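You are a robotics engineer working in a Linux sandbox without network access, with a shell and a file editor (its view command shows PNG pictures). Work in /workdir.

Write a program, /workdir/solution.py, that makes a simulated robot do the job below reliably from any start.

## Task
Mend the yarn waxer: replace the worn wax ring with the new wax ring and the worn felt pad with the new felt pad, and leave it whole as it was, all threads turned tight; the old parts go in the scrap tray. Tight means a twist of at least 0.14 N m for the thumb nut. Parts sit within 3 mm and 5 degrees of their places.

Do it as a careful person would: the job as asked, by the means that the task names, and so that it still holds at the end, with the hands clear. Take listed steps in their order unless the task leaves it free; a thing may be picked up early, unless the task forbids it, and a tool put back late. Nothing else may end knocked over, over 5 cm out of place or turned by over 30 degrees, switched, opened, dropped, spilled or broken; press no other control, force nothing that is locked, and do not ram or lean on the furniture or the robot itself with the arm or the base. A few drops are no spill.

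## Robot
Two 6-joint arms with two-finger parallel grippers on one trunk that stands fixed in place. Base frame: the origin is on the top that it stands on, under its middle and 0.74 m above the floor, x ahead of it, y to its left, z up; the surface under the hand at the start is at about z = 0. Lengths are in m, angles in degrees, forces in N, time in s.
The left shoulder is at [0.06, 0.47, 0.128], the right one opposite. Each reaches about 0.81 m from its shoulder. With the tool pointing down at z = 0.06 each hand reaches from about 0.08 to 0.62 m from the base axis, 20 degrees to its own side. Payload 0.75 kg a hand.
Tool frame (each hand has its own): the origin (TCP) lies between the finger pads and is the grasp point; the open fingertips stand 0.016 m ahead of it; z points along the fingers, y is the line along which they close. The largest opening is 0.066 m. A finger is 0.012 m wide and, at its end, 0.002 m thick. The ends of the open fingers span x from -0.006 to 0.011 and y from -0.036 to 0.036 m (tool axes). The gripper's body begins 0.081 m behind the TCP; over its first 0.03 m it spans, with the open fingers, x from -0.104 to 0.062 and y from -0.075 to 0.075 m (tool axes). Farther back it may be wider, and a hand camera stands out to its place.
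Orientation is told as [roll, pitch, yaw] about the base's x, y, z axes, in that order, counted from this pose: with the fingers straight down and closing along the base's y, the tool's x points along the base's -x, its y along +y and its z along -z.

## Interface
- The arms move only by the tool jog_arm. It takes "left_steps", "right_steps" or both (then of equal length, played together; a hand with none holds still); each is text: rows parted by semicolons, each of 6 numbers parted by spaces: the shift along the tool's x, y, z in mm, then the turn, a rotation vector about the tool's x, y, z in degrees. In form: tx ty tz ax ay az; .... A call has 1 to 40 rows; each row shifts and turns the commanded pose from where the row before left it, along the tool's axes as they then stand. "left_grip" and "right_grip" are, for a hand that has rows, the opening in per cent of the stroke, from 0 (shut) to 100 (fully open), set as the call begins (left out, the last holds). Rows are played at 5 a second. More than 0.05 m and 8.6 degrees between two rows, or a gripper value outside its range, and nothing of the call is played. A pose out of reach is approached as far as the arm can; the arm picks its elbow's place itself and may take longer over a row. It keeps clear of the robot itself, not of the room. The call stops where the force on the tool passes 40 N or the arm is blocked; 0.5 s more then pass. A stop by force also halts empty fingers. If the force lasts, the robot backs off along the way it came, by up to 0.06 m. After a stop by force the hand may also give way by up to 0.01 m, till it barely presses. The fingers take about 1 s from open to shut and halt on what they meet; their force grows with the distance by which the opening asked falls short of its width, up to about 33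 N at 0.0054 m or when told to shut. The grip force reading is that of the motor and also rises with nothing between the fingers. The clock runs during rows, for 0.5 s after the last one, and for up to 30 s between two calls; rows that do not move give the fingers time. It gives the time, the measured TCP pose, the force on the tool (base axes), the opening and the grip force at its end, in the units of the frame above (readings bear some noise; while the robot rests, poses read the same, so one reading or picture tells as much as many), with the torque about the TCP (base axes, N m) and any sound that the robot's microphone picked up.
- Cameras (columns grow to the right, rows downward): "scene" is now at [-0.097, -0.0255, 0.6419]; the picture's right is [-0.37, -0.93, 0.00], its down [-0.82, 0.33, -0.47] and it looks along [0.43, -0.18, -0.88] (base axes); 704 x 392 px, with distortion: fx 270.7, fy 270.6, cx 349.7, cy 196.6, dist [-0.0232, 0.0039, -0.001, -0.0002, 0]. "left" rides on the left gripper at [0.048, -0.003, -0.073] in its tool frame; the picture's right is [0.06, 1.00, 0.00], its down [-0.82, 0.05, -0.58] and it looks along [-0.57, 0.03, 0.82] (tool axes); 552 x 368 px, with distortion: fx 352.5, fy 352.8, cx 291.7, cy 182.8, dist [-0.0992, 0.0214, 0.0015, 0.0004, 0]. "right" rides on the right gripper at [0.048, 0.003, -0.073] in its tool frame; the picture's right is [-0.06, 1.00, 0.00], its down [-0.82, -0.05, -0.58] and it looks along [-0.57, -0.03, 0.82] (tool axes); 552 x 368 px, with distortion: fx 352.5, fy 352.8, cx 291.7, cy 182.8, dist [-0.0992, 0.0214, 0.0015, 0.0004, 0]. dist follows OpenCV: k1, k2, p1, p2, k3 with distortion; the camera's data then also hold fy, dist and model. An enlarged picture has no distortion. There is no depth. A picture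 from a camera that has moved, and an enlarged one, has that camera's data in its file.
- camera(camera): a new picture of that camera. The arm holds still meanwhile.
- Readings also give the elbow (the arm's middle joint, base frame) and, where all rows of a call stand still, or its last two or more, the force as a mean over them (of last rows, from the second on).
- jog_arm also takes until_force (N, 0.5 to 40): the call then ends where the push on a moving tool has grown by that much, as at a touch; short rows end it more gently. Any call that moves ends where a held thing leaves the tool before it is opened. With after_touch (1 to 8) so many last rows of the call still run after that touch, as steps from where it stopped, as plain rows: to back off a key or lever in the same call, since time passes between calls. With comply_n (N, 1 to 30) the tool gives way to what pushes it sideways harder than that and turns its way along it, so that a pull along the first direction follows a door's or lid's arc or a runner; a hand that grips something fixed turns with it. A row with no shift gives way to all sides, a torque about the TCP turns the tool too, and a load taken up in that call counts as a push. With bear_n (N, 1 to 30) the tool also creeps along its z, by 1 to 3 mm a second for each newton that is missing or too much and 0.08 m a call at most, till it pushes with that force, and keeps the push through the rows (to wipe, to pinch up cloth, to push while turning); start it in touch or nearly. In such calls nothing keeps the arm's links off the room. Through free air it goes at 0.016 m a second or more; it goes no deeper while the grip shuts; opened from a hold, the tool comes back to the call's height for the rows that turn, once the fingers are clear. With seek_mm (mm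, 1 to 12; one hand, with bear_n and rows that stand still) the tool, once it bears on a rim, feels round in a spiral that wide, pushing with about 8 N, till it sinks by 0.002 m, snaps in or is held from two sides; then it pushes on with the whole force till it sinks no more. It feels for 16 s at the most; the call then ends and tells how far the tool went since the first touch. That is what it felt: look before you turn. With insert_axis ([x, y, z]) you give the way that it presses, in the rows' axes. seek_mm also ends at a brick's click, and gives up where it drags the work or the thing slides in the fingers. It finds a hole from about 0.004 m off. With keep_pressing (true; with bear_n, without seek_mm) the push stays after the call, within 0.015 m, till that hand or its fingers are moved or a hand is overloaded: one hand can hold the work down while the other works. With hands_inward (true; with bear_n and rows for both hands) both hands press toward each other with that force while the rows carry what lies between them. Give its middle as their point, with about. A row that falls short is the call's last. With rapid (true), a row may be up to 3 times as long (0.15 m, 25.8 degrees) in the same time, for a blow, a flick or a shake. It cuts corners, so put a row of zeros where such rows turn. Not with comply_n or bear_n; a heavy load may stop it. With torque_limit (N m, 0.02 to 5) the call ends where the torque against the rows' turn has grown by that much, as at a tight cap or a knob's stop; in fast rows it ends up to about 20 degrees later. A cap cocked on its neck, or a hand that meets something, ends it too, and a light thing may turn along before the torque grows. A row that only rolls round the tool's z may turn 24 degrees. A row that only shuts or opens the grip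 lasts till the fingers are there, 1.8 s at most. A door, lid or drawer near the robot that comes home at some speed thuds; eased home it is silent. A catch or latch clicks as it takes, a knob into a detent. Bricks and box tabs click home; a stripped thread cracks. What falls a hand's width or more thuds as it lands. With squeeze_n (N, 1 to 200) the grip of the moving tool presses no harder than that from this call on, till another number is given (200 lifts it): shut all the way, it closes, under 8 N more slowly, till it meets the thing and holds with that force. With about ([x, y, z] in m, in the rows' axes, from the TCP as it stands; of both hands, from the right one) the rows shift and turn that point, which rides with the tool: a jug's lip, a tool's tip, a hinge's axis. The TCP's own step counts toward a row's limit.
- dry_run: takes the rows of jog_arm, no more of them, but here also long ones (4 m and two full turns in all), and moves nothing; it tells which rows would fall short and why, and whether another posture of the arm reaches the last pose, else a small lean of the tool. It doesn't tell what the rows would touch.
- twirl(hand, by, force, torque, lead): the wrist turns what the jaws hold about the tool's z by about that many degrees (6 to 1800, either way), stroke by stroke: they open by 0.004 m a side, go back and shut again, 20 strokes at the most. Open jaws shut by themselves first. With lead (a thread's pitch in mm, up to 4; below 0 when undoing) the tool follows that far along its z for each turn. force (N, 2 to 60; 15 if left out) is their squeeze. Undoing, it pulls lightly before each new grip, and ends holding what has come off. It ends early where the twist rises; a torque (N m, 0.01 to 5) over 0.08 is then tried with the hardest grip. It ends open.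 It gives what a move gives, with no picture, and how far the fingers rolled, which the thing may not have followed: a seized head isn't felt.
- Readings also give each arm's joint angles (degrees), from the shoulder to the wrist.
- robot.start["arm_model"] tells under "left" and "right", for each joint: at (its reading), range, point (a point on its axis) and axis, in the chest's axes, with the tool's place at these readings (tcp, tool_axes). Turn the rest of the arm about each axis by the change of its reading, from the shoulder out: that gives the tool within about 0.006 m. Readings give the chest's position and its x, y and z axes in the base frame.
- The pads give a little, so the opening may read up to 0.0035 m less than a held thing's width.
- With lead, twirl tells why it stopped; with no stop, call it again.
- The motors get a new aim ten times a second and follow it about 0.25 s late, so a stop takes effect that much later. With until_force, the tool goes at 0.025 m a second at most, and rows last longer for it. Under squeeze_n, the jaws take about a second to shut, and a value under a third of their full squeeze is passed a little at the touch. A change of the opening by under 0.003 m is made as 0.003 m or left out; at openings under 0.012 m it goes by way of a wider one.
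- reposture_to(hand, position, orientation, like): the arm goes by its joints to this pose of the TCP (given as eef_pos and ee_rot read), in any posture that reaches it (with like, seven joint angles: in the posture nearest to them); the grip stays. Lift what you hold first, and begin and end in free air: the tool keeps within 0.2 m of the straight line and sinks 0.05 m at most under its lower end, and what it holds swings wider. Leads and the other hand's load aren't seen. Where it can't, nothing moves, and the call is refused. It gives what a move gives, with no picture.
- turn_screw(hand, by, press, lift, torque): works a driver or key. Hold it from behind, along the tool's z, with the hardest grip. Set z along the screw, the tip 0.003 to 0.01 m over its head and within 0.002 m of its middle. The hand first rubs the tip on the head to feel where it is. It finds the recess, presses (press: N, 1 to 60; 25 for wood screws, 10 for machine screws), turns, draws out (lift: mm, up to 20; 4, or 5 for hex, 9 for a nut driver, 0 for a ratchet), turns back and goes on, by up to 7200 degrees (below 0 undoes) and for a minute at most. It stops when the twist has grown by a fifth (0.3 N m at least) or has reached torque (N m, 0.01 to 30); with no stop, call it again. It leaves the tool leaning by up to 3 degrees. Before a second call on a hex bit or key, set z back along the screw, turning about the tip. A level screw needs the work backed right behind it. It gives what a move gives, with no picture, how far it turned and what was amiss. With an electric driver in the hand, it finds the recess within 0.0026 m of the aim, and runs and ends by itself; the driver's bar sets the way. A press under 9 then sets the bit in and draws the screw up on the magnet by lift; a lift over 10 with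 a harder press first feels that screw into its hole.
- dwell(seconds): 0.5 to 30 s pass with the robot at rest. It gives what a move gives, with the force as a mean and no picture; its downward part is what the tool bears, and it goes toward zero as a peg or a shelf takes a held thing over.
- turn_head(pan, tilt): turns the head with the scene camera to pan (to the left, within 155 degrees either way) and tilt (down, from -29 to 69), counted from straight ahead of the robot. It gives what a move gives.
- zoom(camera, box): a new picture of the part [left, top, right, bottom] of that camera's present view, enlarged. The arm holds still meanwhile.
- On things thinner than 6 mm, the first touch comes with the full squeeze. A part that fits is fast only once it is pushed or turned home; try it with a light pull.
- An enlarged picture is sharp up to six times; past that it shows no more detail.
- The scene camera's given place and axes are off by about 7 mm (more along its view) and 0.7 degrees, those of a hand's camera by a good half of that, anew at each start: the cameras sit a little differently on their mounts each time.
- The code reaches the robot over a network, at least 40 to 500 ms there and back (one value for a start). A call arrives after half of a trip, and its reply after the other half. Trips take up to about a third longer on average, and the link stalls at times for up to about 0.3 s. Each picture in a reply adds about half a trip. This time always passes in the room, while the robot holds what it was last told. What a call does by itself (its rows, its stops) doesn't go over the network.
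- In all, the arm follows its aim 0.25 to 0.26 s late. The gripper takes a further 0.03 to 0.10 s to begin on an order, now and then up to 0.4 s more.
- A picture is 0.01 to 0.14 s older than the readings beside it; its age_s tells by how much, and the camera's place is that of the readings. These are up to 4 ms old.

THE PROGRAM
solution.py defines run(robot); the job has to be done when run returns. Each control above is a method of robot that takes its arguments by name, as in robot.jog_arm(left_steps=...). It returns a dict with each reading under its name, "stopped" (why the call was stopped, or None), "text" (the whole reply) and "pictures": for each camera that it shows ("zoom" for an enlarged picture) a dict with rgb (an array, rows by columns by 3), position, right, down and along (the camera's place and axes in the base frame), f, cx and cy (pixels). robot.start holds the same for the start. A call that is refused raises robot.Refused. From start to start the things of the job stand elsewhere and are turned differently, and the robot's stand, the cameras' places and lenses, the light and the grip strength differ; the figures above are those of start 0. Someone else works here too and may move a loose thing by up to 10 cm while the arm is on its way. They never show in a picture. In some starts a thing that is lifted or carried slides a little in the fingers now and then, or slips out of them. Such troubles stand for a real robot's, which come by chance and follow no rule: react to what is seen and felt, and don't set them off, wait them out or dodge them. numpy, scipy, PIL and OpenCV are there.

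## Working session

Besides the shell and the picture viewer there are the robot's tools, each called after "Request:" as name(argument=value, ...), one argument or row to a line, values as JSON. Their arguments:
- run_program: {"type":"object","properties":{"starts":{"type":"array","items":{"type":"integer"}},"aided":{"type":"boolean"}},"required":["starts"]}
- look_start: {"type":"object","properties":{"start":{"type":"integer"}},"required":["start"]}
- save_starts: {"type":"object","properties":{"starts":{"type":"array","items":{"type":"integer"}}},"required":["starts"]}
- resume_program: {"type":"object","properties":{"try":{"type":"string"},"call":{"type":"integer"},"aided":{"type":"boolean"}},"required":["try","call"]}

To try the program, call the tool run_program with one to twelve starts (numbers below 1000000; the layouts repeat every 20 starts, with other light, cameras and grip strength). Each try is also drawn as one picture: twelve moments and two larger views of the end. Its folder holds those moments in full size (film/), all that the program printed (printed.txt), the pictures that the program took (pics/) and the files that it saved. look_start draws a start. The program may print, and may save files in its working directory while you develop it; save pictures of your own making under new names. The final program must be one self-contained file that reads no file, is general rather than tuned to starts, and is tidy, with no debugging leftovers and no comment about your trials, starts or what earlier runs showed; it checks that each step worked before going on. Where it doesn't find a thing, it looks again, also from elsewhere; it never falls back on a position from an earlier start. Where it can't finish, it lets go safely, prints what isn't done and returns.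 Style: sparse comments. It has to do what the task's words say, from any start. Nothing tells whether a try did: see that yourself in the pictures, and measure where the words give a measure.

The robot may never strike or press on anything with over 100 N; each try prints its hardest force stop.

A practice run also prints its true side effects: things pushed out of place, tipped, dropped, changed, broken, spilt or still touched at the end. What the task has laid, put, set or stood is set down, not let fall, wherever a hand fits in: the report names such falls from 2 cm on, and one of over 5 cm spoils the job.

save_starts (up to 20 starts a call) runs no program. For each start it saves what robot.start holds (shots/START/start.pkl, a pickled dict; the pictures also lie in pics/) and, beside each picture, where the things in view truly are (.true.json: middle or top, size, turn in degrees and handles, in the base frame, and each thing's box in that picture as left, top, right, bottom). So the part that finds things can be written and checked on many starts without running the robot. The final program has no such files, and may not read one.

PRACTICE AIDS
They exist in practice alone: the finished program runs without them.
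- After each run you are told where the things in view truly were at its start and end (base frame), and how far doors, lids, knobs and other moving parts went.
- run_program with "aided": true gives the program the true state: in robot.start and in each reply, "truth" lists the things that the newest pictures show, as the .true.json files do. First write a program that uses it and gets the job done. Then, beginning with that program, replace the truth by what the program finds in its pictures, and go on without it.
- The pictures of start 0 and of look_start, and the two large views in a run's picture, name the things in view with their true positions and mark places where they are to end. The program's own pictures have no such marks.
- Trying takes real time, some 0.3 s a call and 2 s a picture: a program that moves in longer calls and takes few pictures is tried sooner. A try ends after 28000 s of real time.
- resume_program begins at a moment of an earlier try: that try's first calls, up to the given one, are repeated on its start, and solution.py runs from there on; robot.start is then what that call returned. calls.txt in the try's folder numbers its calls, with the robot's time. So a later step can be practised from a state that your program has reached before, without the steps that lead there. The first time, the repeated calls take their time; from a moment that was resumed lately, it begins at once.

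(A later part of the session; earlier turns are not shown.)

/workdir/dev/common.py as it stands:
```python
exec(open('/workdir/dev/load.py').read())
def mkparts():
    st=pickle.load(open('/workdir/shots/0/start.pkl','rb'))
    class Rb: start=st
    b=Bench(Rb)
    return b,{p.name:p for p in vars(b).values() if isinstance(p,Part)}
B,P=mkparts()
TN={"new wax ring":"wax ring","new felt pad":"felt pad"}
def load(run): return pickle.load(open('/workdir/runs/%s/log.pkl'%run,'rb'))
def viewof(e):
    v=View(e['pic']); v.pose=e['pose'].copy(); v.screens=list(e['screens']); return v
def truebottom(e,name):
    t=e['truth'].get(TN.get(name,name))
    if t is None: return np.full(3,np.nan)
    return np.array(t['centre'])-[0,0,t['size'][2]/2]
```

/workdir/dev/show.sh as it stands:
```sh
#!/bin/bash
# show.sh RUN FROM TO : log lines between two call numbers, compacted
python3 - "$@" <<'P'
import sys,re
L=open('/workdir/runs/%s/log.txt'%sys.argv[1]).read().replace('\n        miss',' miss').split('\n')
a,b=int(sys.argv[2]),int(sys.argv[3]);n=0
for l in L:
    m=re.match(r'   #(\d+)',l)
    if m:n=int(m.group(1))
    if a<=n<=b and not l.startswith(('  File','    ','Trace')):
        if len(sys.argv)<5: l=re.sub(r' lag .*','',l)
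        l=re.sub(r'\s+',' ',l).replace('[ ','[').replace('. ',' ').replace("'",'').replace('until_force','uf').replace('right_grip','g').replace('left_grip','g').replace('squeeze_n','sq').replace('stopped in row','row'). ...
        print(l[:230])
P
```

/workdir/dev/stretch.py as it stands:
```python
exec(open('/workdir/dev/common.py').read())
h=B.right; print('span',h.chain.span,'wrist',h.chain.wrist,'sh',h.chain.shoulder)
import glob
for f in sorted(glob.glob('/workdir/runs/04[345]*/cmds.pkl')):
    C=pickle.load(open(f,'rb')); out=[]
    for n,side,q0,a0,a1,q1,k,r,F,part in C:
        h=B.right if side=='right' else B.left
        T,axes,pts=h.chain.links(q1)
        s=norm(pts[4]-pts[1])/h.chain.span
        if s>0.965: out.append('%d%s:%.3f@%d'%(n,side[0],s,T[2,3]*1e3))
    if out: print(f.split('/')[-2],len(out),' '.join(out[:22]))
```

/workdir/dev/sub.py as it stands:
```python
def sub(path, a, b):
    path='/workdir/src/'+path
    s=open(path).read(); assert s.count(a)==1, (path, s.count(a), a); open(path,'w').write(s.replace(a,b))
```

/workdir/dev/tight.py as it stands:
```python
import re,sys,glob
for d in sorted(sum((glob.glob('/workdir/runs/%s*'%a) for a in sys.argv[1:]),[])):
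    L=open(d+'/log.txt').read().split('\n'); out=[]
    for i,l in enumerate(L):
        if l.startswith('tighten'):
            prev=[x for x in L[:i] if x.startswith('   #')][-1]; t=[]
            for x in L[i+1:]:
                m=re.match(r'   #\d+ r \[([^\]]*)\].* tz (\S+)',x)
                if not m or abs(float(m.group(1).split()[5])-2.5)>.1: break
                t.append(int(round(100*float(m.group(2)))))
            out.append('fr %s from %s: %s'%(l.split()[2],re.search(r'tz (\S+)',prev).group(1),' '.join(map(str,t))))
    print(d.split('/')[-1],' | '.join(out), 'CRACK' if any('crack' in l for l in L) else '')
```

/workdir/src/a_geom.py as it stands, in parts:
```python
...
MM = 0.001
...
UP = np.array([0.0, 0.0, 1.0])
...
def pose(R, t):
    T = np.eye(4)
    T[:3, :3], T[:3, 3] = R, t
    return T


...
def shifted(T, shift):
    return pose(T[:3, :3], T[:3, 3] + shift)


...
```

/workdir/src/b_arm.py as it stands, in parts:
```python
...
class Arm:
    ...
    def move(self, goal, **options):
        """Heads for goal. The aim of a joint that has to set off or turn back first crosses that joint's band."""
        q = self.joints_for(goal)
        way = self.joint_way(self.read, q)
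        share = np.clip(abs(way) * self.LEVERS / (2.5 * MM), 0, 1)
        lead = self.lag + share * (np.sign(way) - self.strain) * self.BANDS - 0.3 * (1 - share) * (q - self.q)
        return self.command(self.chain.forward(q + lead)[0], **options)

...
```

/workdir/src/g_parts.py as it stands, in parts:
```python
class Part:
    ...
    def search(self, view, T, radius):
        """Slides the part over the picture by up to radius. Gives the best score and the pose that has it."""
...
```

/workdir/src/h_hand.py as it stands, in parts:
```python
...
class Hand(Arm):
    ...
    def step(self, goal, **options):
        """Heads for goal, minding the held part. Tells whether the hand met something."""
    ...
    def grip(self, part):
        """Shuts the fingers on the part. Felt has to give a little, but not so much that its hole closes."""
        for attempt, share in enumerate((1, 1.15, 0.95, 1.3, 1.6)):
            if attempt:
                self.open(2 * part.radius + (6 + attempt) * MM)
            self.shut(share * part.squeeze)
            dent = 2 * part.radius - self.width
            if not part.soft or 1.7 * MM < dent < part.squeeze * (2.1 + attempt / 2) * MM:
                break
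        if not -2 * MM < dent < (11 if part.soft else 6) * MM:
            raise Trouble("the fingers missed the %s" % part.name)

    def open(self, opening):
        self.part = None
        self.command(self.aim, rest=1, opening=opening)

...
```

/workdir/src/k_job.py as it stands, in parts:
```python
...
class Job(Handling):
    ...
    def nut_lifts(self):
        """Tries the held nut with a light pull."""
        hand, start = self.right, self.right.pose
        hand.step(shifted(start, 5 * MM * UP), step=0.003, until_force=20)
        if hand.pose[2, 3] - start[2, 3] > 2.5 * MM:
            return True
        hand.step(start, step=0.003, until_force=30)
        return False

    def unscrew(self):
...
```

```bash
cd /workdir && grep -n "TROUBLE" runs/046*/log.txt | cut -c1-140; sed -i 's/04\[345\]/046/' dev/stretch.py; python3 dev/stretch.py | cut -c1-300; python3 dev/tight.py 046
```

```text
runs/046_start113/log.txt:763:TROUBLE the new felt pad slipped out of the fingers (after #355)
runs/046_start133/log.txt:230:TROUBLE the fingers missed the thumb nut (after #128)
runs/046_start133/log.txt:309:TROUBLE the brass weight slipped out of the fingers (after #158)
runs/046_start133/log.txt:937:TROUBLE the fingers met something beside the brass weight (after #423)
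runs/046_start33/log.txt:800:TROUBLE the new felt pad slipped out of the fingers (after #373)
runs/046_start55/log.txt:773:TROUBLE the new felt pad slipped out of the fingers (after #356)
runs/046_start55/log.txt:821:TROUBLE the fingers missed the new felt pad (after #379)
runs/046_start73/log.txt:1018:TROUBLE the thumb nut doesn't go on the stud (after #464)
span 0.6059201195044981 wrist [-0.   0.  -0.2] sh [ 0.06 -0.47  0.13]
046_start113 5 22r:0.974@151 118r:0.975@152 264l:0.972@151 274l:0.978@155 602r:0.973@153
046_start133 6 22r:0.976@152 23r:0.966@135 130r:0.972@151 408r:0.967@154 681r:0.967@130 682r:0.980@151
046_start33 5 22r:0.975@150 23r:0.966@134 111r:0.966@135 113r:0.977@150 591r:0.973@152
046_start73 6 22r:0.972@151 128r:0.972@151 276l:0.973@153 286l:0.983@155 607r:0.966@132 608r:0.977@152
046_start93 2 22r:0.970@151 123r:0.966@151
046_start113 fr 0.05 from -0.22: 18 20 28 24 29 34 
046_start133 fr 0.05 from -0.16: 15 17 20 20 22 25 30 28 
046_start33 fr 0.04 from -0.25: 13 25 28 
046_start46 fr 0.04 from -0.19: 8 21 27 26 27 30 
046_start47 fr 0.03 from -0.14: 19 30 28 
046_start55 fr 0.04 from -0.21: 10 20 19 21 26 27 
046_start73 fr 0.04 from -0.20: 9 19 24 28 26 30 
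046_start93 fr 0.05 from -0.17: 9 22 20 23 23 27 25 29 39 
```

```bash
cd /workdir && dev/show.sh 046_start133 116 158 | cut -c1-160; echo ...; dev/show.sh 046_start133 412 423 | cut -c1-160
```

```text
 #116 r [1.3 -5.2 31.6 2.7 -1.1 -0.1] p [350.4 -10.1 115.8] F [0.2 -0.1 2.4] tz -0.05 w 42.0/0.0 miss [-1.6 0.1 -1.1]
 #117 r [-2 3.1 -5.4 -0.1 0.1 0.1] p [350.9 -9.3 116 ] F [-5.2 -9 -3.2] tz 0.00 w 42.0/0.1 miss [-1.1 0.9 -0.9]
 #118 r [-1.9 -1.1 -7.2 -0.6 0.4 -0 ] p [353.1 -11 116.2] F [0.9 3 -0.2] tz -0.03 w 42.0/0.1 miss [1.1 -0.8 -0.7]
 #119 r [0 0 0 0 0 0.] {sq: 200, g: 0.0} p [352.7 -10.9 116.3] F [3.4 4.3 0 ] tz -0.01 w 28.8/27.5 
 #120 r [0 0 -0.5 0 0 -168 ] p [351.9 -9.4 118.6] F [4.6 8.6 1.8] tz -0.01 w 28.8/28.5 
nut_lifts (after #120)
 #121 r [0 -0.1 -3.5 -0.1 0.1 0 ] {uf: 20} p [351.7 -9.5 118.5] F [2.5 4.7 -1.2] tz 0.02 w 28.8/28.1 miss [-0.2 -0.1 -5.1]
 #122 r [-0 -0.2 0.8 -0.1 0.1 0.1] {uf: 30} p [353.2 -11.1 126.4] F [-4.6 -8.2 -2.2] tz 0.02 w 28.8/28.2 miss [1.3 -1.7 7.8]
grip_nut (after #122)
 #123 r [0 0 0 0 0 0.] {g: 63.54} p [353.4 -10.7 129.6] F [-0.2 -0.4 0.1] tz 0.02 w 41.6/0.0 
 #124 r [0 0 0 0 0 168.1] p [354.8 -11.8 124.5] F [0.4 2.1 1 ] tz 0.01 w 41.6/0.0 
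 #125 r [4.1 -3.4 3.8 -0.5 0.1 -0.4] p [350.2 -10.7 113 ] F [6.7 9.4 0.7] tz 0.02 w 41.6/0.1 miss [-1.8 -0.5 -4.3]
 #126 r [-0.9 4.9 -10.1 -1.4 0.6 0.1] p [351.5 -8.1 116.9] F [2.2 3.5 -2.3] tz -0.05 w 41.6/0.1 miss [-0.5 2.1 -0.4]
 #127 r [-2.7 -2.1 1.8 0.7 -0.3 -0.1] p [353.1 -9.9 119.4] F [2.5 4.3 -1.3] tz 0.00 w 41.6/0.1 miss [1.1 0.3 2.1]
 #128 r [0 0 0 0 0 0.] {sq: 200, g: 0.0} p [352.2 -10.3 122.1] F [0.2 2.2 -1.9] tz 0.00 w 0.0/20.6 
TROUBLE the fingers missed the thumb nut (after #128)
recover thumb nut (after #128)
 #129 r [0 0 0 0 0 0.] {g: 63.54} p [352.5 -10.4 122.6] F [1.5 2.4 -1.7] tz -0.01 w 41.2/0.1 
survey (after #129)
 #130 r [0.5 2.3 -20.2 0.8 -0.3 0.2] p [353.8 -8.6 151.7] F [-6.2 -9.3 -2 ] tz -0.01 w 41.2/0.1 miss [1.3 1.7 0.1]
 #131 r [-115.1 -220.4 -22.2 5.6 0.8 -40.7] p [315.2 -256.9 178.3] F [3.4 4.2 0.3] tz -0.02 w 41.2/0.1 miss [-13.9 -15.4 -2.6]
 #132 r [-17.5 -215.2 -20.9 -3.1 -2.2 -15.7] p [303.4 -475.1 209.8] F [3.9 0.3 0.1] tz 0.00 w 41.2/0.1 miss [2.2 0.4 0.7]
 #133 zoom {camera: scene, box: [117, 97, 599, 300]}
 #134 zoom {camera: scene, box: [280, 130, 390, 189]}
 waxer[134] True share 0.99 [348.1 -5.9 0 ] tilt 0.02 -true [-1.9 3.1]
 survey True [315 -285.] [340 257.5]
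look_for thumb nut (after #134)
 find[134] find_on_spindle thumb nut 4 score -0.01 at [348 -6 92.8] moved [-0.2 -0.2 -3.2] tilt 0 -true [-92 86.9 92.3]
spot thumb nut (after #134)
 #135 zoom {camera: scene, box: [347, 115, 387, 151]}
 find[135] identify thumb nut 3 score 0.57 at [435.6 -88.8 0.1] moved [-4.9 1.1 0.1] tilt 1 -true [-4.5 4.3 -0.4]
 find[135] identify thumb nut 67 score 0.74 at [437.7 -89 18.8] moved [-2.8 -2.4 16.1] tilt 179 -true [-2.1 3.9 -0.7]
 #136 zoom {camera: scene, box: [305, 103, 342, 137]}
 find[136] identify thumb nut 3 score 0.08 at [498.1 23.8 -5.1] moved [4.4 -0.7 -5.1] tilt 0 -true [58.1 116.8 -5.6]
 find[136] identify thumb nut 67 score 0.16 at [493.4 36.4 12.8] moved [-0.3 8.6 10.1] tilt 88 -true [51 120.2 3.2]
 #137 zoom {camera: scene, box: [316, 129, 357, 167]}
 find[137] identify thumb nut 6 score 0.05 at [396.5 -3.1 25.1] moved [16.1 2.2 25.1] tilt 0 -true [-43.6 89.9 24.6]
 find[137] identify thumb nut 67 score 0.10 at [376.6 -16 2.1] moved [-3.8 -14 -9.3] tilt 21 -true [-61.6 79.9 0.9]
 #138 zoom {camera: scene, box: [307, 114, 345, 150]}
 find[138] identify thumb nut 3 score 0.11 at [448.9 19.7 4.8] moved [-2.3 0.4 4.8] tilt 0 -true [8.9 112.8 4.3]
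 find[138] identify thumb nut 67 score 0.11 at [450.8 18.4 4.8] moved [-0.4 -4.1 2 ] tilt 16 -true [8.7 113 3.9]
 #139 zoom {camera: scene, box: [317, 123, 356, 160]}
 find[139] identify thumb nut 6 score 0.05 at [406.3 -3.1 11.6] moved [-10.3 3.2 11.6] tilt 0 -true [-33.7 89.8 11.1]
 find[139] identify thumb nut 67 score 0.12 at [409.4 10.2 13 ] moved [-7.2 13.3 10.3] tilt 66 -true [-30.6 94.5 6.8]
park thumb nut (after #139)
park brass weight (after #139)
fetch brass weight (after #139)
take_hold right brass weight (after #139)
look_at_waxer right (after #139)
 #140 r [-193.4 343 43 2.1 -0.9 -58.5] {g: 100.0} p [310 -65.5 158.2] F [-3.6 -5.8 -1.5] tz -0.03 w 66.0/0.0 miss [-6.1 1.7 1.8]
 #141 camera {camera: right}
 waxer[141] True share 0.97 [348.4 -5.9 -0 ] tilt 0.04 -true [-1.6 3.1]
 #142 r [-72.7 -7.8 20.8 -1.6 -9 0.9] {uf: 20} p [352.9 -7 141 ] F [-4.6 -7.5 -1.6] tz 0.01 w 66.0/0.1 miss [-1.1 -0.4 0.3]
close_on right brass weight (after #142)
 #143 r [8.1 -0.2 12.4 0.1 -0.3 -0.3] {uf: 20, g: 75.64} p [350.5 -11.2 114.3] F [6.6 10 1.3] tz 0.03 w 50.0/0.1 miss [-1.4 -1.4 -6.7]
 #144 camera {camera: right}
 waxer[144] True share 0.95 [347.9 -7 0 ] tilt 0.02 -true [-2.1 2 ]
 #145 r [-0.7 -0.7 1.6 0.1 -0.8 -0.3] {uf: 12} p [351.1 -9.8 112.5] F [6.7 8.7 0.7] tz 0.01 w 50.0/0.1 miss [-1.3 0.2 -0.5]
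 #146 r [1.7 -0.3 24.7 0.2 1.2 0.1] {uf: 12} p [353.4 -10.5 103.5] F [-1.5 -1.5 0.9] tz -0.01 w 50.0/0.0 miss [0.1 -2.1 3.9]
 #147 r [-5.2 2.1 4.9 -0 -0.3 -0 ] {uf: 12} p [356.3 -6.5 97.4] F [-4.7 -7 -1 ] tz 0.00 w 50.0/0.1 miss [2.6 1.4 2.8]
 #148 r [6 1.6 0.4 -0 0.6 0 ] p [353.3 -9.3 90.2] F [3.5 5.3 1.5] tz -0.03 w 50.0/0.1 miss [-0.4 -1.4 -4.4]
 #149 r [-5.5 -0 -11.5 -0.2 -1.6 -0.2] p [353.4 -8.5 92 ] F [2.1 3.8 -2.4] tz -0.03 w 50.0/0.0 miss [-0.3 -0.7 -2.6]
 #150 r [-0.9 -0.3 -2.3 -0.1 -0.3 -0 ] p [353.6 -5.8 95.2] F [0.8 0.6 -3 ] tz 0.01 w 50.0/0.0 miss [-0.1 2 0.6]
 #151 r [0 0 0 0 0 0.] {sq: 200, g: 0.0} p [354.8 -6.4 95.8] F [4 6.6 -1 ] tz -0.05 w 30.8/27.7 
draw_off right (after #151)
slide right (after #151)
 #152 r [-0 -0.2 -9.7 0 0.4 0 ] {uf: 15} p [354.3 -6.5 101 ] F [2.1 5.3 -6 ] tz -0.01 w 30.8/27.9 miss [-0.4 -0.2 -4.8]
 #153 r [-2.4 -0.9 -14.6 0 -0.3 0.1] {uf: 15} p [353.8 -7.7 115.7] F [2.1 3.8 -5.9] tz 0.01 w 30.8/27.3 miss [-1 -1.4 -0.1]
 #154 r [-2.7 -0.6 -6.9 -0.1 0 0.1] {uf: 15} p [354.5 -6 127.1] F [-0.7 -0.9 -4.2] tz -0.01 w 30.8/27.5 miss [-0.3 0.3 1.3]
 #155 r [-1.2 -0.8 -8.8 0 -0 0.1] {uf: 15} p [354.8 -5.5 137.1] F [-0.5 -1.2 -3.6] tz -0.01 w 30.8/27.9 miss [-0.1 0.8 1.3]
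 #156 camera {camera: right}
 find[156] measure_hold brass weight 15 score 0.93 at [348.8 -6 119.9] moved [-0.1 -0.4 0.3] tilt 5 -true [-2.6 2.5 -0.1]
 find[156] measure_hold brass weight 1 score 0.87 at [348.5 -6.4 120.3] moved [-0.4 -0.8 0.7] tilt 1 -true [-2.6 2.5 0.3]
set_down right (after #156)
 #157 r [-1.7 -0.3 -9 -0 0.5 0.1] p [354.2 -6 146.7] F [-0.6 -1.3 -4 ] tz 0.00 w 30.8/27.4 miss [-1.6 -1.2 -4.8]
 #158 r [152.9 25.3 -30.2 -0.3 0.2 -2.4] p [288.7 -91.1 156.7] F [-1.7 -2.1 -0.3] tz 0.02 w 0.0/19.2 STOP the held thing left the tool SOUND heard: thud miss [3
TROUBLE the brass weight slipped out of the fingers (after #158)
recover brass weight (after #158)
...
 #412 l [-83.8 -371.9 98.5 18.8 -41.1 57.5] {g: 100.0} p [233.2 76.6 170.5] F [-1.6 3.2 -1 ] tz 0.08 w 66.0/0.0 miss [-4.1 4 7.9]
 #413 l [75 -15 83.9 2.2 2.7 0.3] {uf: 20} p [231 69.1 60 ] F [-0.5 -0.1 1 ] tz 0.07 w 66.0/0.1 miss [0.3 -2 -3.9]
 #414 camera {camera: left}
 find[414] identify brass weight 6 score 0.34 at [281.7 48.5 3.8] moved [4.2 -0.3 3.8] tilt 0 -true [0.7 2.5 -4.2]
 find[414] identify brass weight 66 score 0.90 at [276 55.9 14.9] moved [-1.5 4.3 9.4] tilt 90 -true [-0.3 3.4 -1.1]
 #415 l [-76.3 17.3 -85.7 -2.2 -2.2 -0.2] p [237.7 73.5 161.6] F [0.5 -0.7 -3.7] tz -0.08 w 66.0/0.1 miss [0.5 3.1 -0.7]
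 #416 l [-45.4 22.1 42.7 3.3 38.1 -14.2] p [293 38 150.3] F [-3.5 5.5 -1.6] tz -0.01 w 66.0/0.0 miss [4.4 0.9 -3.5]
 #417 l [8.6 -0 77.2 1.2 0.4 7.6] {uf: 20} p [286.2 36.2 79.1] F [1 -0.5 2.5] tz 0.03 w 66.0/0.1 miss [-1.9 -1.1 2 ]
close_on left brass weight (after #417)
 #418 l [1.2 1 20.7 -0.1 -0.1 0.2] {uf: 20, g: 75.64} p [286.3 36.4 58.5] F [0.6 -0.8 2.5] tz -0.02 w 48.0/0.2 miss [-0 0.2 0.3]
 #419 camera {camera: left}
 find[419] measure brass weight 1 score 0.97 at [275.3 57.3 16 ] moved [-0.7 1.4 1.1] tilt 90 -true [-1.2 4.7 -0.1]
 #420 l [1.3 -0.9 7.1 -0.2 -0 1.1] {uf: 12} p [286 37.1 51.3] F [-0.1 -0.6 2.4] tz 0.02 w 48.0/0.1 miss [1.3 0.2 -0 ]
 #421 l [2.3 -3 22.9 0.1 0.2 0.4] {uf: 12} p [280.9 35.9 29.6] F [0.6 0.4 2.6] tz 0.03 w 48.0/0.1 miss [-1.4 0.3 1.1]
 #422 l [-3.2 1.1 4.2 0.1 -0.1 -0 ] {uf: 12} p [278.7 37 25.4] F [1.6 -2.4 2.3] tz -0.04 w 51.2/0.1 STOP touch miss [-3.2 1.6 2.1]
 #423 l [-3.3 2.7 6.7 0 -0.3 -0.1] {uf: 12} p [278.9 36.6 25.4] F [1.4 -3.3 2.9] tz 0.07 w 51.2/0.0 STOP touch miss [-3 1.3 2.1]
TROUBLE the fingers met something beside the brass weight (after #423)
recover brass weight (after #423)
survey (after #423)
```

```bash
cd /workdir && cat > dev/lifts.py <<'E'
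import re,glob,sys
for f in sorted(glob.glob('/workdir/runs/%s*/log.txt'%sys.argv[1])):
    L=open(f).read().replace('\n        miss',' miss').split('\n')
    z=lambda l: float(re.search(r' p \[([^\]]*)\]',l).group(1).split()[2])
    out=[]
    for i,l in enumerate(L):
        if l.startswith('nut_lifts'):
            g,r,p=z(L[i-2]),z(L[i-1]),z(L[i+1])
            s='%.1f/%.1f'%(r-g,p-g)
            if L[i+2].startswith('   #'): s+='/%.1f'%(z(L[i+2])-g)
            out.append(s)
    print(f.split('/')[-2],'  '.join(out))
E
python3 dev/lifts.py '04[456]'
```

```text
044_start26 0.2/0.3/0.2  0.1/4.3
044_start27 0.4/4.0
044_start28 0.2/7.4
044_start29 0.4/4.9
044_start30 1.1/6.2
044_start31 0.4/2.4/1.9  0.1/6.8
044_start32 0.6/9.5
044_start33 0.5/0.5/0.5  0.7/6.9
044_start34 0.4/3.5
044_start35 0.3/5.8
044_start36 0.3/7.1
044_start37 0.3/0.3/0.3  0.1/5.5
045_start27 0.8/8.5
045_start33 1.1/12.5
045_start38 1.1/5.3
045_start39 0.4/0.5/1.1  0.5/7.5
045_start40 0.7/8.0
045_start41 0.6/7.5
045_start42 0.4/3.6
045_start43 0.6/8.4
045_start44 0.3/3.0
045_start45 0.6/10.8
045_start49 0.4/6.7
045_start53 0.6/0.7/0.7  0.0/8.3
046_start113 0.4/0.6/0.5  2.7/10.8
046_start133 0.5/0.7/0.6  2.3/2.2/10.1
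046_start33 0.1/0.3/0.2  0.7/11.1
046_start46 -0.2/6.8
046_start47 0.3/6.0
046_start55 0.5/6.9
046_start73 0.3/0.4/0.4  0.1/2.6/0.2  2.2/10.8
046_start93 0.3/0.3/0.3  -0.1/2.6
```

```bash
cd /workdir && python3 - <<'E'
exec(open('/workdir/dev/sub.py').read())
sub('k_job.py','''        """Tries the held nut with a light pull."""
        hand, start = self.right, self.right.pose
        hand.step(shifted(start, 5 * MM * UP), step=0.003, until_force=20)
        if hand.pose[2, 3] - start[2, 3] > 2.5 * MM:
            return True
        hand.step(start, step=0.003, until_force=30)
        return False
''','''        """Tries the held nut with a light pull. A joint that sticks may let it rise only as the pull eases."""
        hand, start = self.right, self.right.pose
        for lift, force in ((5 * MM, 20), (0, 30)):
            hand.step(shifted(start, lift * UP), step=0.003, until_force=force)
            if hand.pose[2, 3] - start[2, 3] > 2.5 * MM:
                return True
        return False
''')
E
dev/show.sh 046_start33 362 373 | cut -c1-160; echo ...; dev/show.sh 046_start113 349 355 | cut -c1-160; echo ...; dev/show.sh 046_start55 348 380 | cut -c1-160
```

```text
 #362 l [247.8 352.2 -18.8 -0.5 1.9 -89.6] p [307.1 473.3 210.3] F [-2.1 0.3 -1.7] tz 0.03 w 44.1/0.2 miss [-5.2 -0.8 -0.4]
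 #363 r [-202.6 397 72.3 -2.9 -7.4 -75.4] {g: 100.0} p [217.3 -1.4 147.3] F [-1.9 -6.1 -0.6] tz 0.00 w 65.9/0.1 miss [-0.8 4.2 -4.6]
 #364 r [16.9 -1 83 -1.1 -0.5 0.4] {uf: 20} p [220.1 -7.4 67.1] F [-0.9 0 2.8] tz 0.01 w 65.9/0.0 miss [2.6 -1.4 -0.1]
 #365 camera {camera: right}
 find[365] identify new felt pad 3 score 1.05 at [219.6 24.1 -1.2] moved [0.5 1.7 -1.2] tilt 1 -true [-2.5 2 -1.7]
 find[365] identify new felt pad 66 score 1.10 at [220.1 25.5 -2.9] moved [1 1.5 -8.2] tilt 5 -true [-2.1 3.2 -3.4]
close_on right new felt pad (after #365)
 #366 r [-26 5.6 30.9 -0.3 -2.3 -0.4] {uf: 20, g: 72.16} p [224 18.8 35.6] F [-1.7 -4.2 1.8] tz -0.01 w 47.2/0.0 miss [0.2 0.5 0.9]
 #367 camera {camera: right}
 find[367] measure new felt pad 1 score 0.96 at [220.1 24.5 -1.9] moved [0.5 0.4 -0.6] tilt 3 -true [-1.9 2.3 -2.4]
 #368 r [7.4 0.6 12.1 -0 -0.5 -0.1] {uf: 12} p [223.4 17.3 25.5] F [1.2 0.8 1.3] tz -0.01 w 47.2/0.1 miss [-1 -1.9 -0.6]
 #369 r [-4.2 -1 7.4 0 -0.7 -0 ] {uf: 12} p [224.2 19.3 16.8] F [-1.8 -4.2 1.2] tz 0.01 w 47.2/0.0 miss [-0.5 -1.3 -1.5]
 #370 r [-3.4 -0.6 2.7 -0.1 -0.2 0.1] {uf: 12} p [224.6 23.3 14.2] F [-2.8 -5.7 0.9] tz 0.05 w 47.2/0.0 miss [-0.3 1.8 0.9]
 #371 r [5.8 -0.5 -0.1 0.1 0.5 -0 ] p [224.8 22.7 13.3] F [0.9 3.4 2.7] tz 0.01 w 47.2/0.1 miss [-0.1 1.2 -0 ]
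 #372 r [0 0 0 0 0 0.] {sq: 1.8, g: 0.0} p [228.2 20.5 13.3] F [1.5 1.6 2.4] tz 0.05 w 29.6/1.2 
 #373 r [-9 -1.1 -27.7 0.1 -0.9 0 ] p [227 19.9 28.2] F [1.3 4.5 0.7] tz -0.03 w 10.1/0.0 STOP the held thing left the tool miss [-1.4 -0.6 -5.1]
TROUBLE the new felt pad slipped out of the fingers (after #373)
recover new felt pad (after #373)
...
 #349 l [-4.5 0.7 -5.3 0.2 -1.3 -0.3] p [247.3 270.4 29.8] F [2.6 -2.5 -1.3] tz 0.05 w 48.0/0.1 miss [0.4 -0.3 -0.7]
 #350 l [0 0 0 0 0 0.] {sq: 1.8, g: 0.0} p [247.3 270.4 30 ] F [2.4 -2.5 -0.8] tz 0.00 w 30.4/1.6 
 #351 l [0 0 0 0 0 0.] {g: 58.55} p [247.4 270.4 30.1] F [3.4 -2 -2.1] tz 0.01 w 38.4/0.0 
 #352 l [0 0 0 0 0 0.] {sq: 2.07, g: 0.0} p [247.4 270.4 30.2] F [2.7 -2.1 0 ] tz -0.01 w 29.6/2.5 
 #353 l [-5.2 1.8 -22.7 -0.2 -0.5 -0.3] p [248.8 270.3 50.3] F [0.4 0.6 -2.8] tz 0.03 w 29.6/3.0 miss [0.9 -0.5 -0 ]
 #354 camera {camera: left}
 find[354] measure_hold new felt pad 15 score 1.02 at [239.4 280.1 29 ] moved [1.4 -1.4 -2.3] tilt 6 -true [-7 0.5 -3.6]
 find[354] measure_hold new felt pad 1 score 0.99 at [239 280.6 29.9] moved [1 -0.9 -1.4] tilt 4 -true [-7.3 0.8 -2.6]
set_down left (after #354)
 #355 l [-10.7 9.3 -104.6 -0.9 -0 -1.2] p [253 270.7 156.5] F [0.4 -0.3 -0.7] tz 0.03 w 14.4/0.1 STOP the held thing left the tool SOUND heard: thud miss [2.8 -
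TROUBLE the new felt pad slipped out of the fingers (after #355)
recover new felt pad (after #355)
...
 #348 r [7.5 -3.5 12.7 -0.4 0.2 0.6] {uf: 12} p [159.7 -16.5 32 ] F [0.2 1.6 1.5] tz 0.02 w 48.0/0.0 miss [-1.6 -1.2 -1.5]
 #349 r [-1.8 -1.8 3.9 0.3 -0.6 -0.4] {uf: 12} p [160.8 -15.7 28.8] F [1.3 1.2 2.5] tz -0.04 w 48.0/0.0 miss [-0.7 -0.6 0.8]
 #350 r [-1.9 -0.7 4.8 0.1 0 -0.3] {uf: 12} p [161.8 -17 21.7] F [-1.5 -4.3 1.1] tz -0.07 w 48.0/0.1 miss [0.3 -2.1 -1.2]
 #351 r [-3.1 1.6 -3.4 -0.2 -0.7 0 ] p [162.3 -15.2 22.2] F [-1.1 -3.4 -0.1] tz 0.01 w 48.0/0.0 miss [0.7 -0.3 -0.8]
 #352 r [0 0 0 0 0 0.] {sq: 1.8, g: 0.0} p [163.4 -14.6 22.4] F [0.1 -2.2 -0.2] tz 0.00 w 29.6/2.1 
 #353 r [-2.1 2.9 -28.9 -0.2 -0.7 -0.3] p [162.8 -14.9 40.8] F [0 0.5 -3.9] tz -0.03 w 29.6/1.2 miss [-0.2 -0.2 -1.6]
 #354 camera {camera: right}
 find[354] measure_hold new felt pad 15 score 1.17 at [162.5 -19 16.1] moved [0.6 2 -1.3] tilt 6 -true [-3.7 -1.4 -2.5]
 find[354] measure_hold new felt pad 1 score 1.20 at [162.5 -19.1 16.2] moved [0.6 1.9 -1.2] tilt 5 -true [-3.7 -1.5 -2.3]
put_on right (after #354)
bring_over_stud right (after #354)
 #355 r [-3.2 12.1 -119.5 -0.5 0.1 -1.4] p [159.3 -15.6 160.7] F [0.6 2.5 -3.1] tz 0.03 w 29.6/2.1 miss [-2.6 1.1 0.1]
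 #356 r [142.6 -78.4 -5.1 1.6 1.9 8.6] p [179.7 -163.1 161.8] F [1.6 1.4 -0.2] tz 0.02 w 8.6/0.1 STOP the held thing left the tool SOUND heard: thud miss [-1.5 
TROUBLE the new felt pad slipped out of the fingers (after #356)
recover new felt pad (after #356)
 #357 r [0 0 0 0 0 0.] {g: 66.11} p [179.6 -163 161.8] F [-0.3 0.4 1.2] tz 0.04 w 43.6/0.1 
survey (after #357)
 #358 r [61.7 -294.7 -74.6 0.6 -4.7 67.2] p [299.9 -463.2 208.2] F [-2.7 -0.1 -2.2] tz -0.01 w 43.6/0.0 miss [-0.3 -0.3 -5.1]
 #359 zoom {camera: scene, box: [98, 83, 608, 300]}
 #360 zoom {camera: scene, box: [347, 152, 486, 268]}
 waxer[360] True share 0.98 [183.8 -177.4 -0 ] tilt 0.04 -true [-2.2 -2.4]
 survey True [232.5 -452.5] [220 105.]
look_for new felt pad (after #360)
 find[360] find_on_spindle new felt pad 13 score -0.01 at [183.6 -177.5 78 ] moved [-0.3 -0.1 9 ] tilt 0 -true [31.6 -78.5 77.5]
spot new felt pad (after #360)
 #361 zoom {camera: scene, box: [356, 202, 408, 252]}
 find[361] identify new felt pad 6 score 0.98 at [150.8 -102.5 -4.8] moved [0.3 -1 -4.8] tilt 1 -true [-1.3 -3.5 -5.3]
 find[361] identify new felt pad 66 score 1.16 at [152 -103 -7.1] moved [1.5 -3.1 -12.4] tilt 4 -true [-0.4 -3.9 -7.7]
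install new felt pad (after #361)
fetch new felt pad (after #361)
pick right new felt pad (after #361)
 #362 r [125.8 182 39.8 0.8 2.1 9.2] p [197.4 -267.8 187.3] F [-2 -2.7 -1.2] tz -0.01 w 43.6/0.1 miss [-0.7 2.1 4.3]
 #363 r [155.9 137.6 4.3 8 -31 20 ] {g: 100.0} p [103.4 -81.8 153.3] F [0.8 -5.4 -0.7] tz 0.02 w 65.6/0.0 miss [-2.3 -0.4 -0.1]
 #364 r [43.5 0.5 92.2 1.4 -0.2 0.5] {uf: 20} p [108.8 -80.6 56.3] F [0.2 1.3 2.4] tz -0.04 w 65.6/0.1 miss [3 1.1 1 ]
 #365 camera {camera: right}
 find[365] identify new felt pad 6 score 0.99 at [148 -100.2 -2.8] moved [-2.7 2.3 -2.8] tilt 1 -true [-4.1 -1.2 -3.3]
 find[365] identify new felt pad 66 score 1.01 at [148.4 -100.4 -3.1] moved [-2.3 0.5 -8.3] tilt 1 -true [-3.7 -1.4 -3.6]
close_on right new felt pad (after #365)
 #366 r [-17.8 1 21 -0.8 1.6 0.7] {uf: 20, g: 72.16} p [129.1 -96.3 36.4] F [0.8 7 -1.5] tz -0.07 w 46.4/0.0 miss [-2.4 -0.4 -0.9]
 #367 camera {camera: right}
 find[367] measure new felt pad 1 score 0.99 at [147.2 -99.4 -1.6] moved [-0.8 0.8 1.1] tilt 1 -true [-4.8 -0.3 -2.1]
 #368 r [1.2 0.1 13.3 1.2 -0.6 -0.6] {uf: 12} p [134.1 -96.5 32.6] F [0 -2.5 0.4] tz 0.01 w 46.4/0.1 miss [-0.3 0.3 1 ]
 #369 r [-0.7 0.3 13.1 0 -0.2 -0.3] {uf: 12} p [139.2 -99.3 22.2] F [0 0.5 1.7] tz -0.08 w 46.4/0.0 miss [-0.6 0.7 0.9]
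 #370 r [-0.5 -0.3 6.1 -0.1 -0.3 -0.2] {uf: 12} p [142.3 -101.5 17.1] F [-0.1 0.1 2.9] tz -0.09 w 46.4/0.1 miss [0.3 -0.1 0.1]
 #371 r [0 0 0 0 0 0.] {sq: 1.8, g: 0.0} p [141.9 -101.9 16.9] F [-0.6 1.2 5.9] tz -0.06 w 40.4/1.7 
 #372 r [0 0 0 0 0 0.] {g: 58.55} p [141.9 -101.9 16.9] F [-0.8 1.9 6.7] tz -0.07 w 40.2/1.4 
 #373 r [0 0 0 0 0 0.] {sq: 2.07, g: 0.0} p [141.9 -102 16.9] F [-1.6 0.6 6 ] tz -0.07 w 36.8/2.3 
 #374 r [0 0 0 0 0 0.] {g: 60.06} p [142.1 -101.7 16.9] F [-0.7 1.8 4.7] tz -0.06 w 39.6/0.1 
 #375 r [0 0 0 0 0 0.] {sq: 1.71, g: 0.0} p [141.9 -102 16.9] F [-1.6 -0.1 5.2] tz -0.03 w 34.2/1.5 
 #376 r [0 0 0 0 0 0.] {g: 61.57} p [142.2 -101.8 16.9] F [-0.4 1.2 4.6] tz -0.09 w 40.0/0.1 
 #377 r [0 0 0 0 0 0.] {sq: 2.34, g: 0.0} p [142.1 -101.9 16.8] F [-1.2 0.6 4.9] tz 0.03 w 34.8/1.2 
 #378 r [0 0 0 0 0 0.] {g: 63.09} p [142.4 -101.6 16.8] F [0 1.2 3.4] tz -0.07 w 41.6/0.1 
 #379 r [0 0 0 0 0 0.] {sq: 2.88, g: 0.0} p [142.2 -101.9 16.8] F [-0.8 0.1 5.7] tz 0.04 w 36.8/1.3 
TROUBLE the fingers missed the new felt pad (after #379)
recover new felt pad (after #379)
 #380 r [0 0 0 0 0 0.] {g: 66.11} p [142.9 -100.5 17 ] F [-1.1 5.5 7.7] tz -0.07 w 43.6/0.0 
survey (after #380)
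```

```bash
cd /workdir && python3 - <<'E'
exec(open('/workdir/dev/sub.py').read())
sub('h_hand.py','''            if not part.soft or 1.7 * MM < dent < part.squeeze * (2.1 + attempt / 2) * MM:
                break
''','''            if not part.soft or 1.7 * MM < dent < part.squeeze * (2.1 + attempt / 2) * MM:
                break
            if dent < 0:  # The fingertips are dragging on the table.
                self.move(shifted(self.pose, 1 * MM * UP))
''')
E
dev/show.sh 046_start73 452 482 | cut -c1-160
```

```text
 #452 r [-11 -1.4 -30.7 0.2 -1.7 0.1] p [264.6 -137.6 36.6] F [0.1 1.7 -4.4] tz -0.02 w 28.3/33.2 miss [0.9 0.5 -0.6]
 #453 camera {camera: right}
 find[453] measure_hold thumb nut 15 score 0.95 at [259.6 -135.6 18.7] moved [0.9 0.9 -1.7] tilt 1 -true [-1.5 2.2 -0.8]
 find[453] measure_hold thumb nut 1 score 0.93 at [259.3 -136 19.2] moved [0.5 0.5 -1.2] tilt 1 -true [-1.8 1.9 -0.3]
bring_over_stud right (after #453)
 #454 r [-16.7 -4.7 -114.5 0.4 0 0.5] p [266.1 -136.8 151.3] F [0.6 1.2 -3.1] tz 0.01 w 28.3/33.3 miss [1.3 -0.4 -1.7]
 #455 r [-151.4 -13 30.6 0.5 1.9 1.9] p [352.2 -8.5 151.4] F [-4.5 -6.4 -1.5] tz 0.02 w 28.3/33.0 miss [0.9 -0.5 -0.7]
 #456 r [2.9 2.1 12.6 -0.5 0.5 -0 ] {uf: 20} p [353 -7.3 143.8] F [0.4 0.4 2.6] tz 0.04 w 28.3/33.0 miss [1.7 0.7 0.8]
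 #457 camera {camera: right}
 find[457] measure_hold thumb nut 15 score 0.99 at [346 -5.3 126.7] moved [-0 0.3 -0.4] tilt 0 -true [-2.9 4.7 -0.8]
 find[457] measure_hold thumb nut 1 score 0.99 at [346 -5.5 126.9] moved [-0.1 0.1 -0.2] tilt 0 -true [-3 4.5 -0.6]
 waxer[457] True share 1.00 [345.4 -7.2 0.1] tilt 0.01 -true [-3.6 3.8]
 #458 r [1.8 -0.6 -5.2 0.2 -1.4 -0 ] {uf: 12} p [350.7 -9.6 130.9] F [5.7 9.9 0.6] tz 0.01 w 28.3/33.0 miss [-0.8 -1.6 -6.4]
 #459 r [-1.7 0.5 0.3 0.3 -0.8 -0.1] {uf: 12} p [352.9 -8.6 130.9] F [6.6 9.1 1.6] tz -0.02 w 28.3/32.9 miss [1.4 -0.6 -0 ]
 #460 r [1.3 1.9 8.7 -0 0.9 -0 ] {uf: 12} p [352.1 -9.3 129.4] F [2 4.8 1.4] tz -0.01 w 28.3/32.8 miss [0.6 -1.3 1.1]
slide right (after #460)
 #461 r [0.5 1.6 13 -0.2 0.6 -0 ] {uf: 10} p [351.8 -8 125.9] F [1.3 1.4 2 ] tz 0.00 w 28.3/32.9 miss [0.3 0 4.5]
 #462 r [1.9 0.6 12.4 -0.2 0.5 -0.1] {uf: 10} p [351.8 -8.7 122.7] F [-3.3 -5 -1.2] tz 0.05 w 28.3/32.6 STOP touch miss [0.3 -0.7 9.4]
 #463 r [2.7 1.4 17.3 -0.1 0.8 -0.2] {uf: 10} p [351.8 -8.9 122.7] F [-3.6 -4.8 -0.9] tz -0.01 w 28.3/32.8 STOP touch miss [0.3 -0.9 9.4]
 #464 camera {camera: right}
 find[464] measure_hold thumb nut 15 score 0.99 at [344.7 -7.1 107.2] moved [-0.2 0.1 0.1] tilt 1 -true [-3.2 3.9 -0.3]
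 find[464] measure_hold thumb nut 1 score 1.01 at [344.8 -7.2 107.3] moved [-0.1 -0.1 0.1] tilt 1 -true [-3.1 3.8 -0.2]
TROUBLE the thumb nut doesnt go on the stud (after #464)
recover thumb nut (after #464)
survey (after #464)
 #465 r [-3.8 -0.9 -23.9 0 0.4 0.1] p [352.5 -7 149.8] F [-4.4 -7.7 -2 ] tz -0.01 w 28.3/33.2 miss [1.3 0.9 -2.3]
 #466 r [282.4 -352 -73.5 3.3 7 57.9] p [296.3 -472.3 211.6] F [4.4 0.4 2.2] tz 0.00 w 28.3/32.8 miss [-3.7 2.8 2.7]
 #467 zoom {camera: scene, box: [121, 91, 595, 296]}
 #468 zoom {camera: scene, box: [281, 126, 390, 184]}
 waxer[468] True share 0.96 [345.3 -7.9 0 ] tilt 0.05 -true [-3.7 3.1]
 survey True [312.5 -285 ] [337.5 257.5]
fasten thumb nut (after #468)
start_nut (after #468)
fetch thumb nut (after #468)
bring_over_stud right (after #468)
 #469 r [-261.7 366.2 78.3 -3.2 -7.2 -58.3] p [353.8 -10.3 141.3] F [-4.2 -7.4 -2.3] tz -0.02 w 28.3/32.9 miss [2.2 -1.5 -10.9]
 #470 r [0.5 2 -9.3 0.6 -2.3 -0.2] p [353.1 -8.6 136.8] F [6 9.3 1 ] tz -0.01 w 28.3/32.9 miss [1.6 -0.1 -6.4]
 #471 camera {camera: right}
 find[471] measure_hold thumb nut 15 score 1.00 at [346.4 -6.7 120.2] moved [0.3 0.3 -0.4] tilt 0 -true [-3.7 4.4 -1.3]
 find[471] measure_hold thumb nut 1 score 1.00 at [346.3 -6.8 120.4] moved [0.1 0.1 -0.2] tilt 0 -true [-3.8 4.2 -1.1]
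 waxer[471] True share 1.00 [345.4 -7.4 0 ] tilt 0.00 -true [-3.6 3.6]
 #472 r [1.3 0.2 0.2 -0.4 -0.1 0.1] {uf: 12} p [353 -8.7 137.2] F [5.5 9.8 0.3] tz 0.04 w 28.3/33.0 miss [1.6 -0.5 -0.2]
 #473 r [0.8 1.6 4.8 -0.3 -0.2 -0 ] {uf: 12} p [351 -8.4 132.4] F [6.2 9.6 0.8] tz 0.00 w 28.3/33.1 miss [-0.4 -0.2 0.1]
 #474 r [-0.8 -0.4 3.9 0.2 -0.4 -0.1] {uf: 12} p [351.7 -7.3 127.5] F [6.6 9.9 1 ] tz -0.01 w 28.3/33.2 miss [0.3 0.9 -0.8]
slide right (after #474)
 #475 r [4.4 0.5 22.5 0.1 1.7 -0.1] {uf: 10} p [350.1 -8.3 123.9] F [-3.4 -5.5 -1.8] tz 0.03 w 28.3/33.1 STOP touch miss [-1.3 -0.1 7.5]
 #476 r [1.9 -0.8 15 0 1.1 0 ] {uf: 10} p [350.5 -8.5 123.6] F [-3 -5.9 -2.2] tz 0.00 w 28.3/33.2 STOP touch miss [-0.9 -0.3 7.2]
seek right (after #476)
 #477 r [0 0 0 0 0 0.] {bear_n: 5, seek_mm: 3} p [352.7 -9.3 117.6] F [3.1 5.5 5.8] tz 0.02 w 28.3/32.4 STOP it sank and bears again, or is held from two sides 
 #478 camera {camera: right}
 find[478] measure_hold thumb nut 15 score 1.00 at [345.6 -7.2 100.7] moved [-0.1 0.1 0 ] tilt 1 -true [-3.3 3.7 -0.8]
 find[478] measure_hold thumb nut 1 score 0.99 at [345.6 -7.3 100.8] moved [-0.1 0 0.1] tilt 1 -true [-3.3 3.6 -0.7]
screw_down (after #478)
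grip_nut (after #478)
 #479 r [0 0 0 0 0 0.] {g: 63.54} p [353.3 -9 116.5] F [2.7 5.1 1.8] tz 0.05 w 42.2/0.0 
 #480 r [0 0 0 0 0 -53.7] p [353.7 -9 116.2] F [3.3 5.2 1.4] tz 0.02 w 42.2/0.0 
 #481 r [-0.7 3.5 2.1 -6.3 4 -0.5] p [351.8 -11.2 118.6] F [-5.5 -7.6 -1.8] tz 0.03 w 42.2/0.1 miss [2 -0.2 0.7]
 #482 r [-0.8 1.4 0.6 -0.3 0.1 -0.1] p [350.8 -10.8 118.7] F [-2.5 -4.2 -0.6] tz -0.01 w 42.2/0.0 miss [1 0.2 0.8]
```

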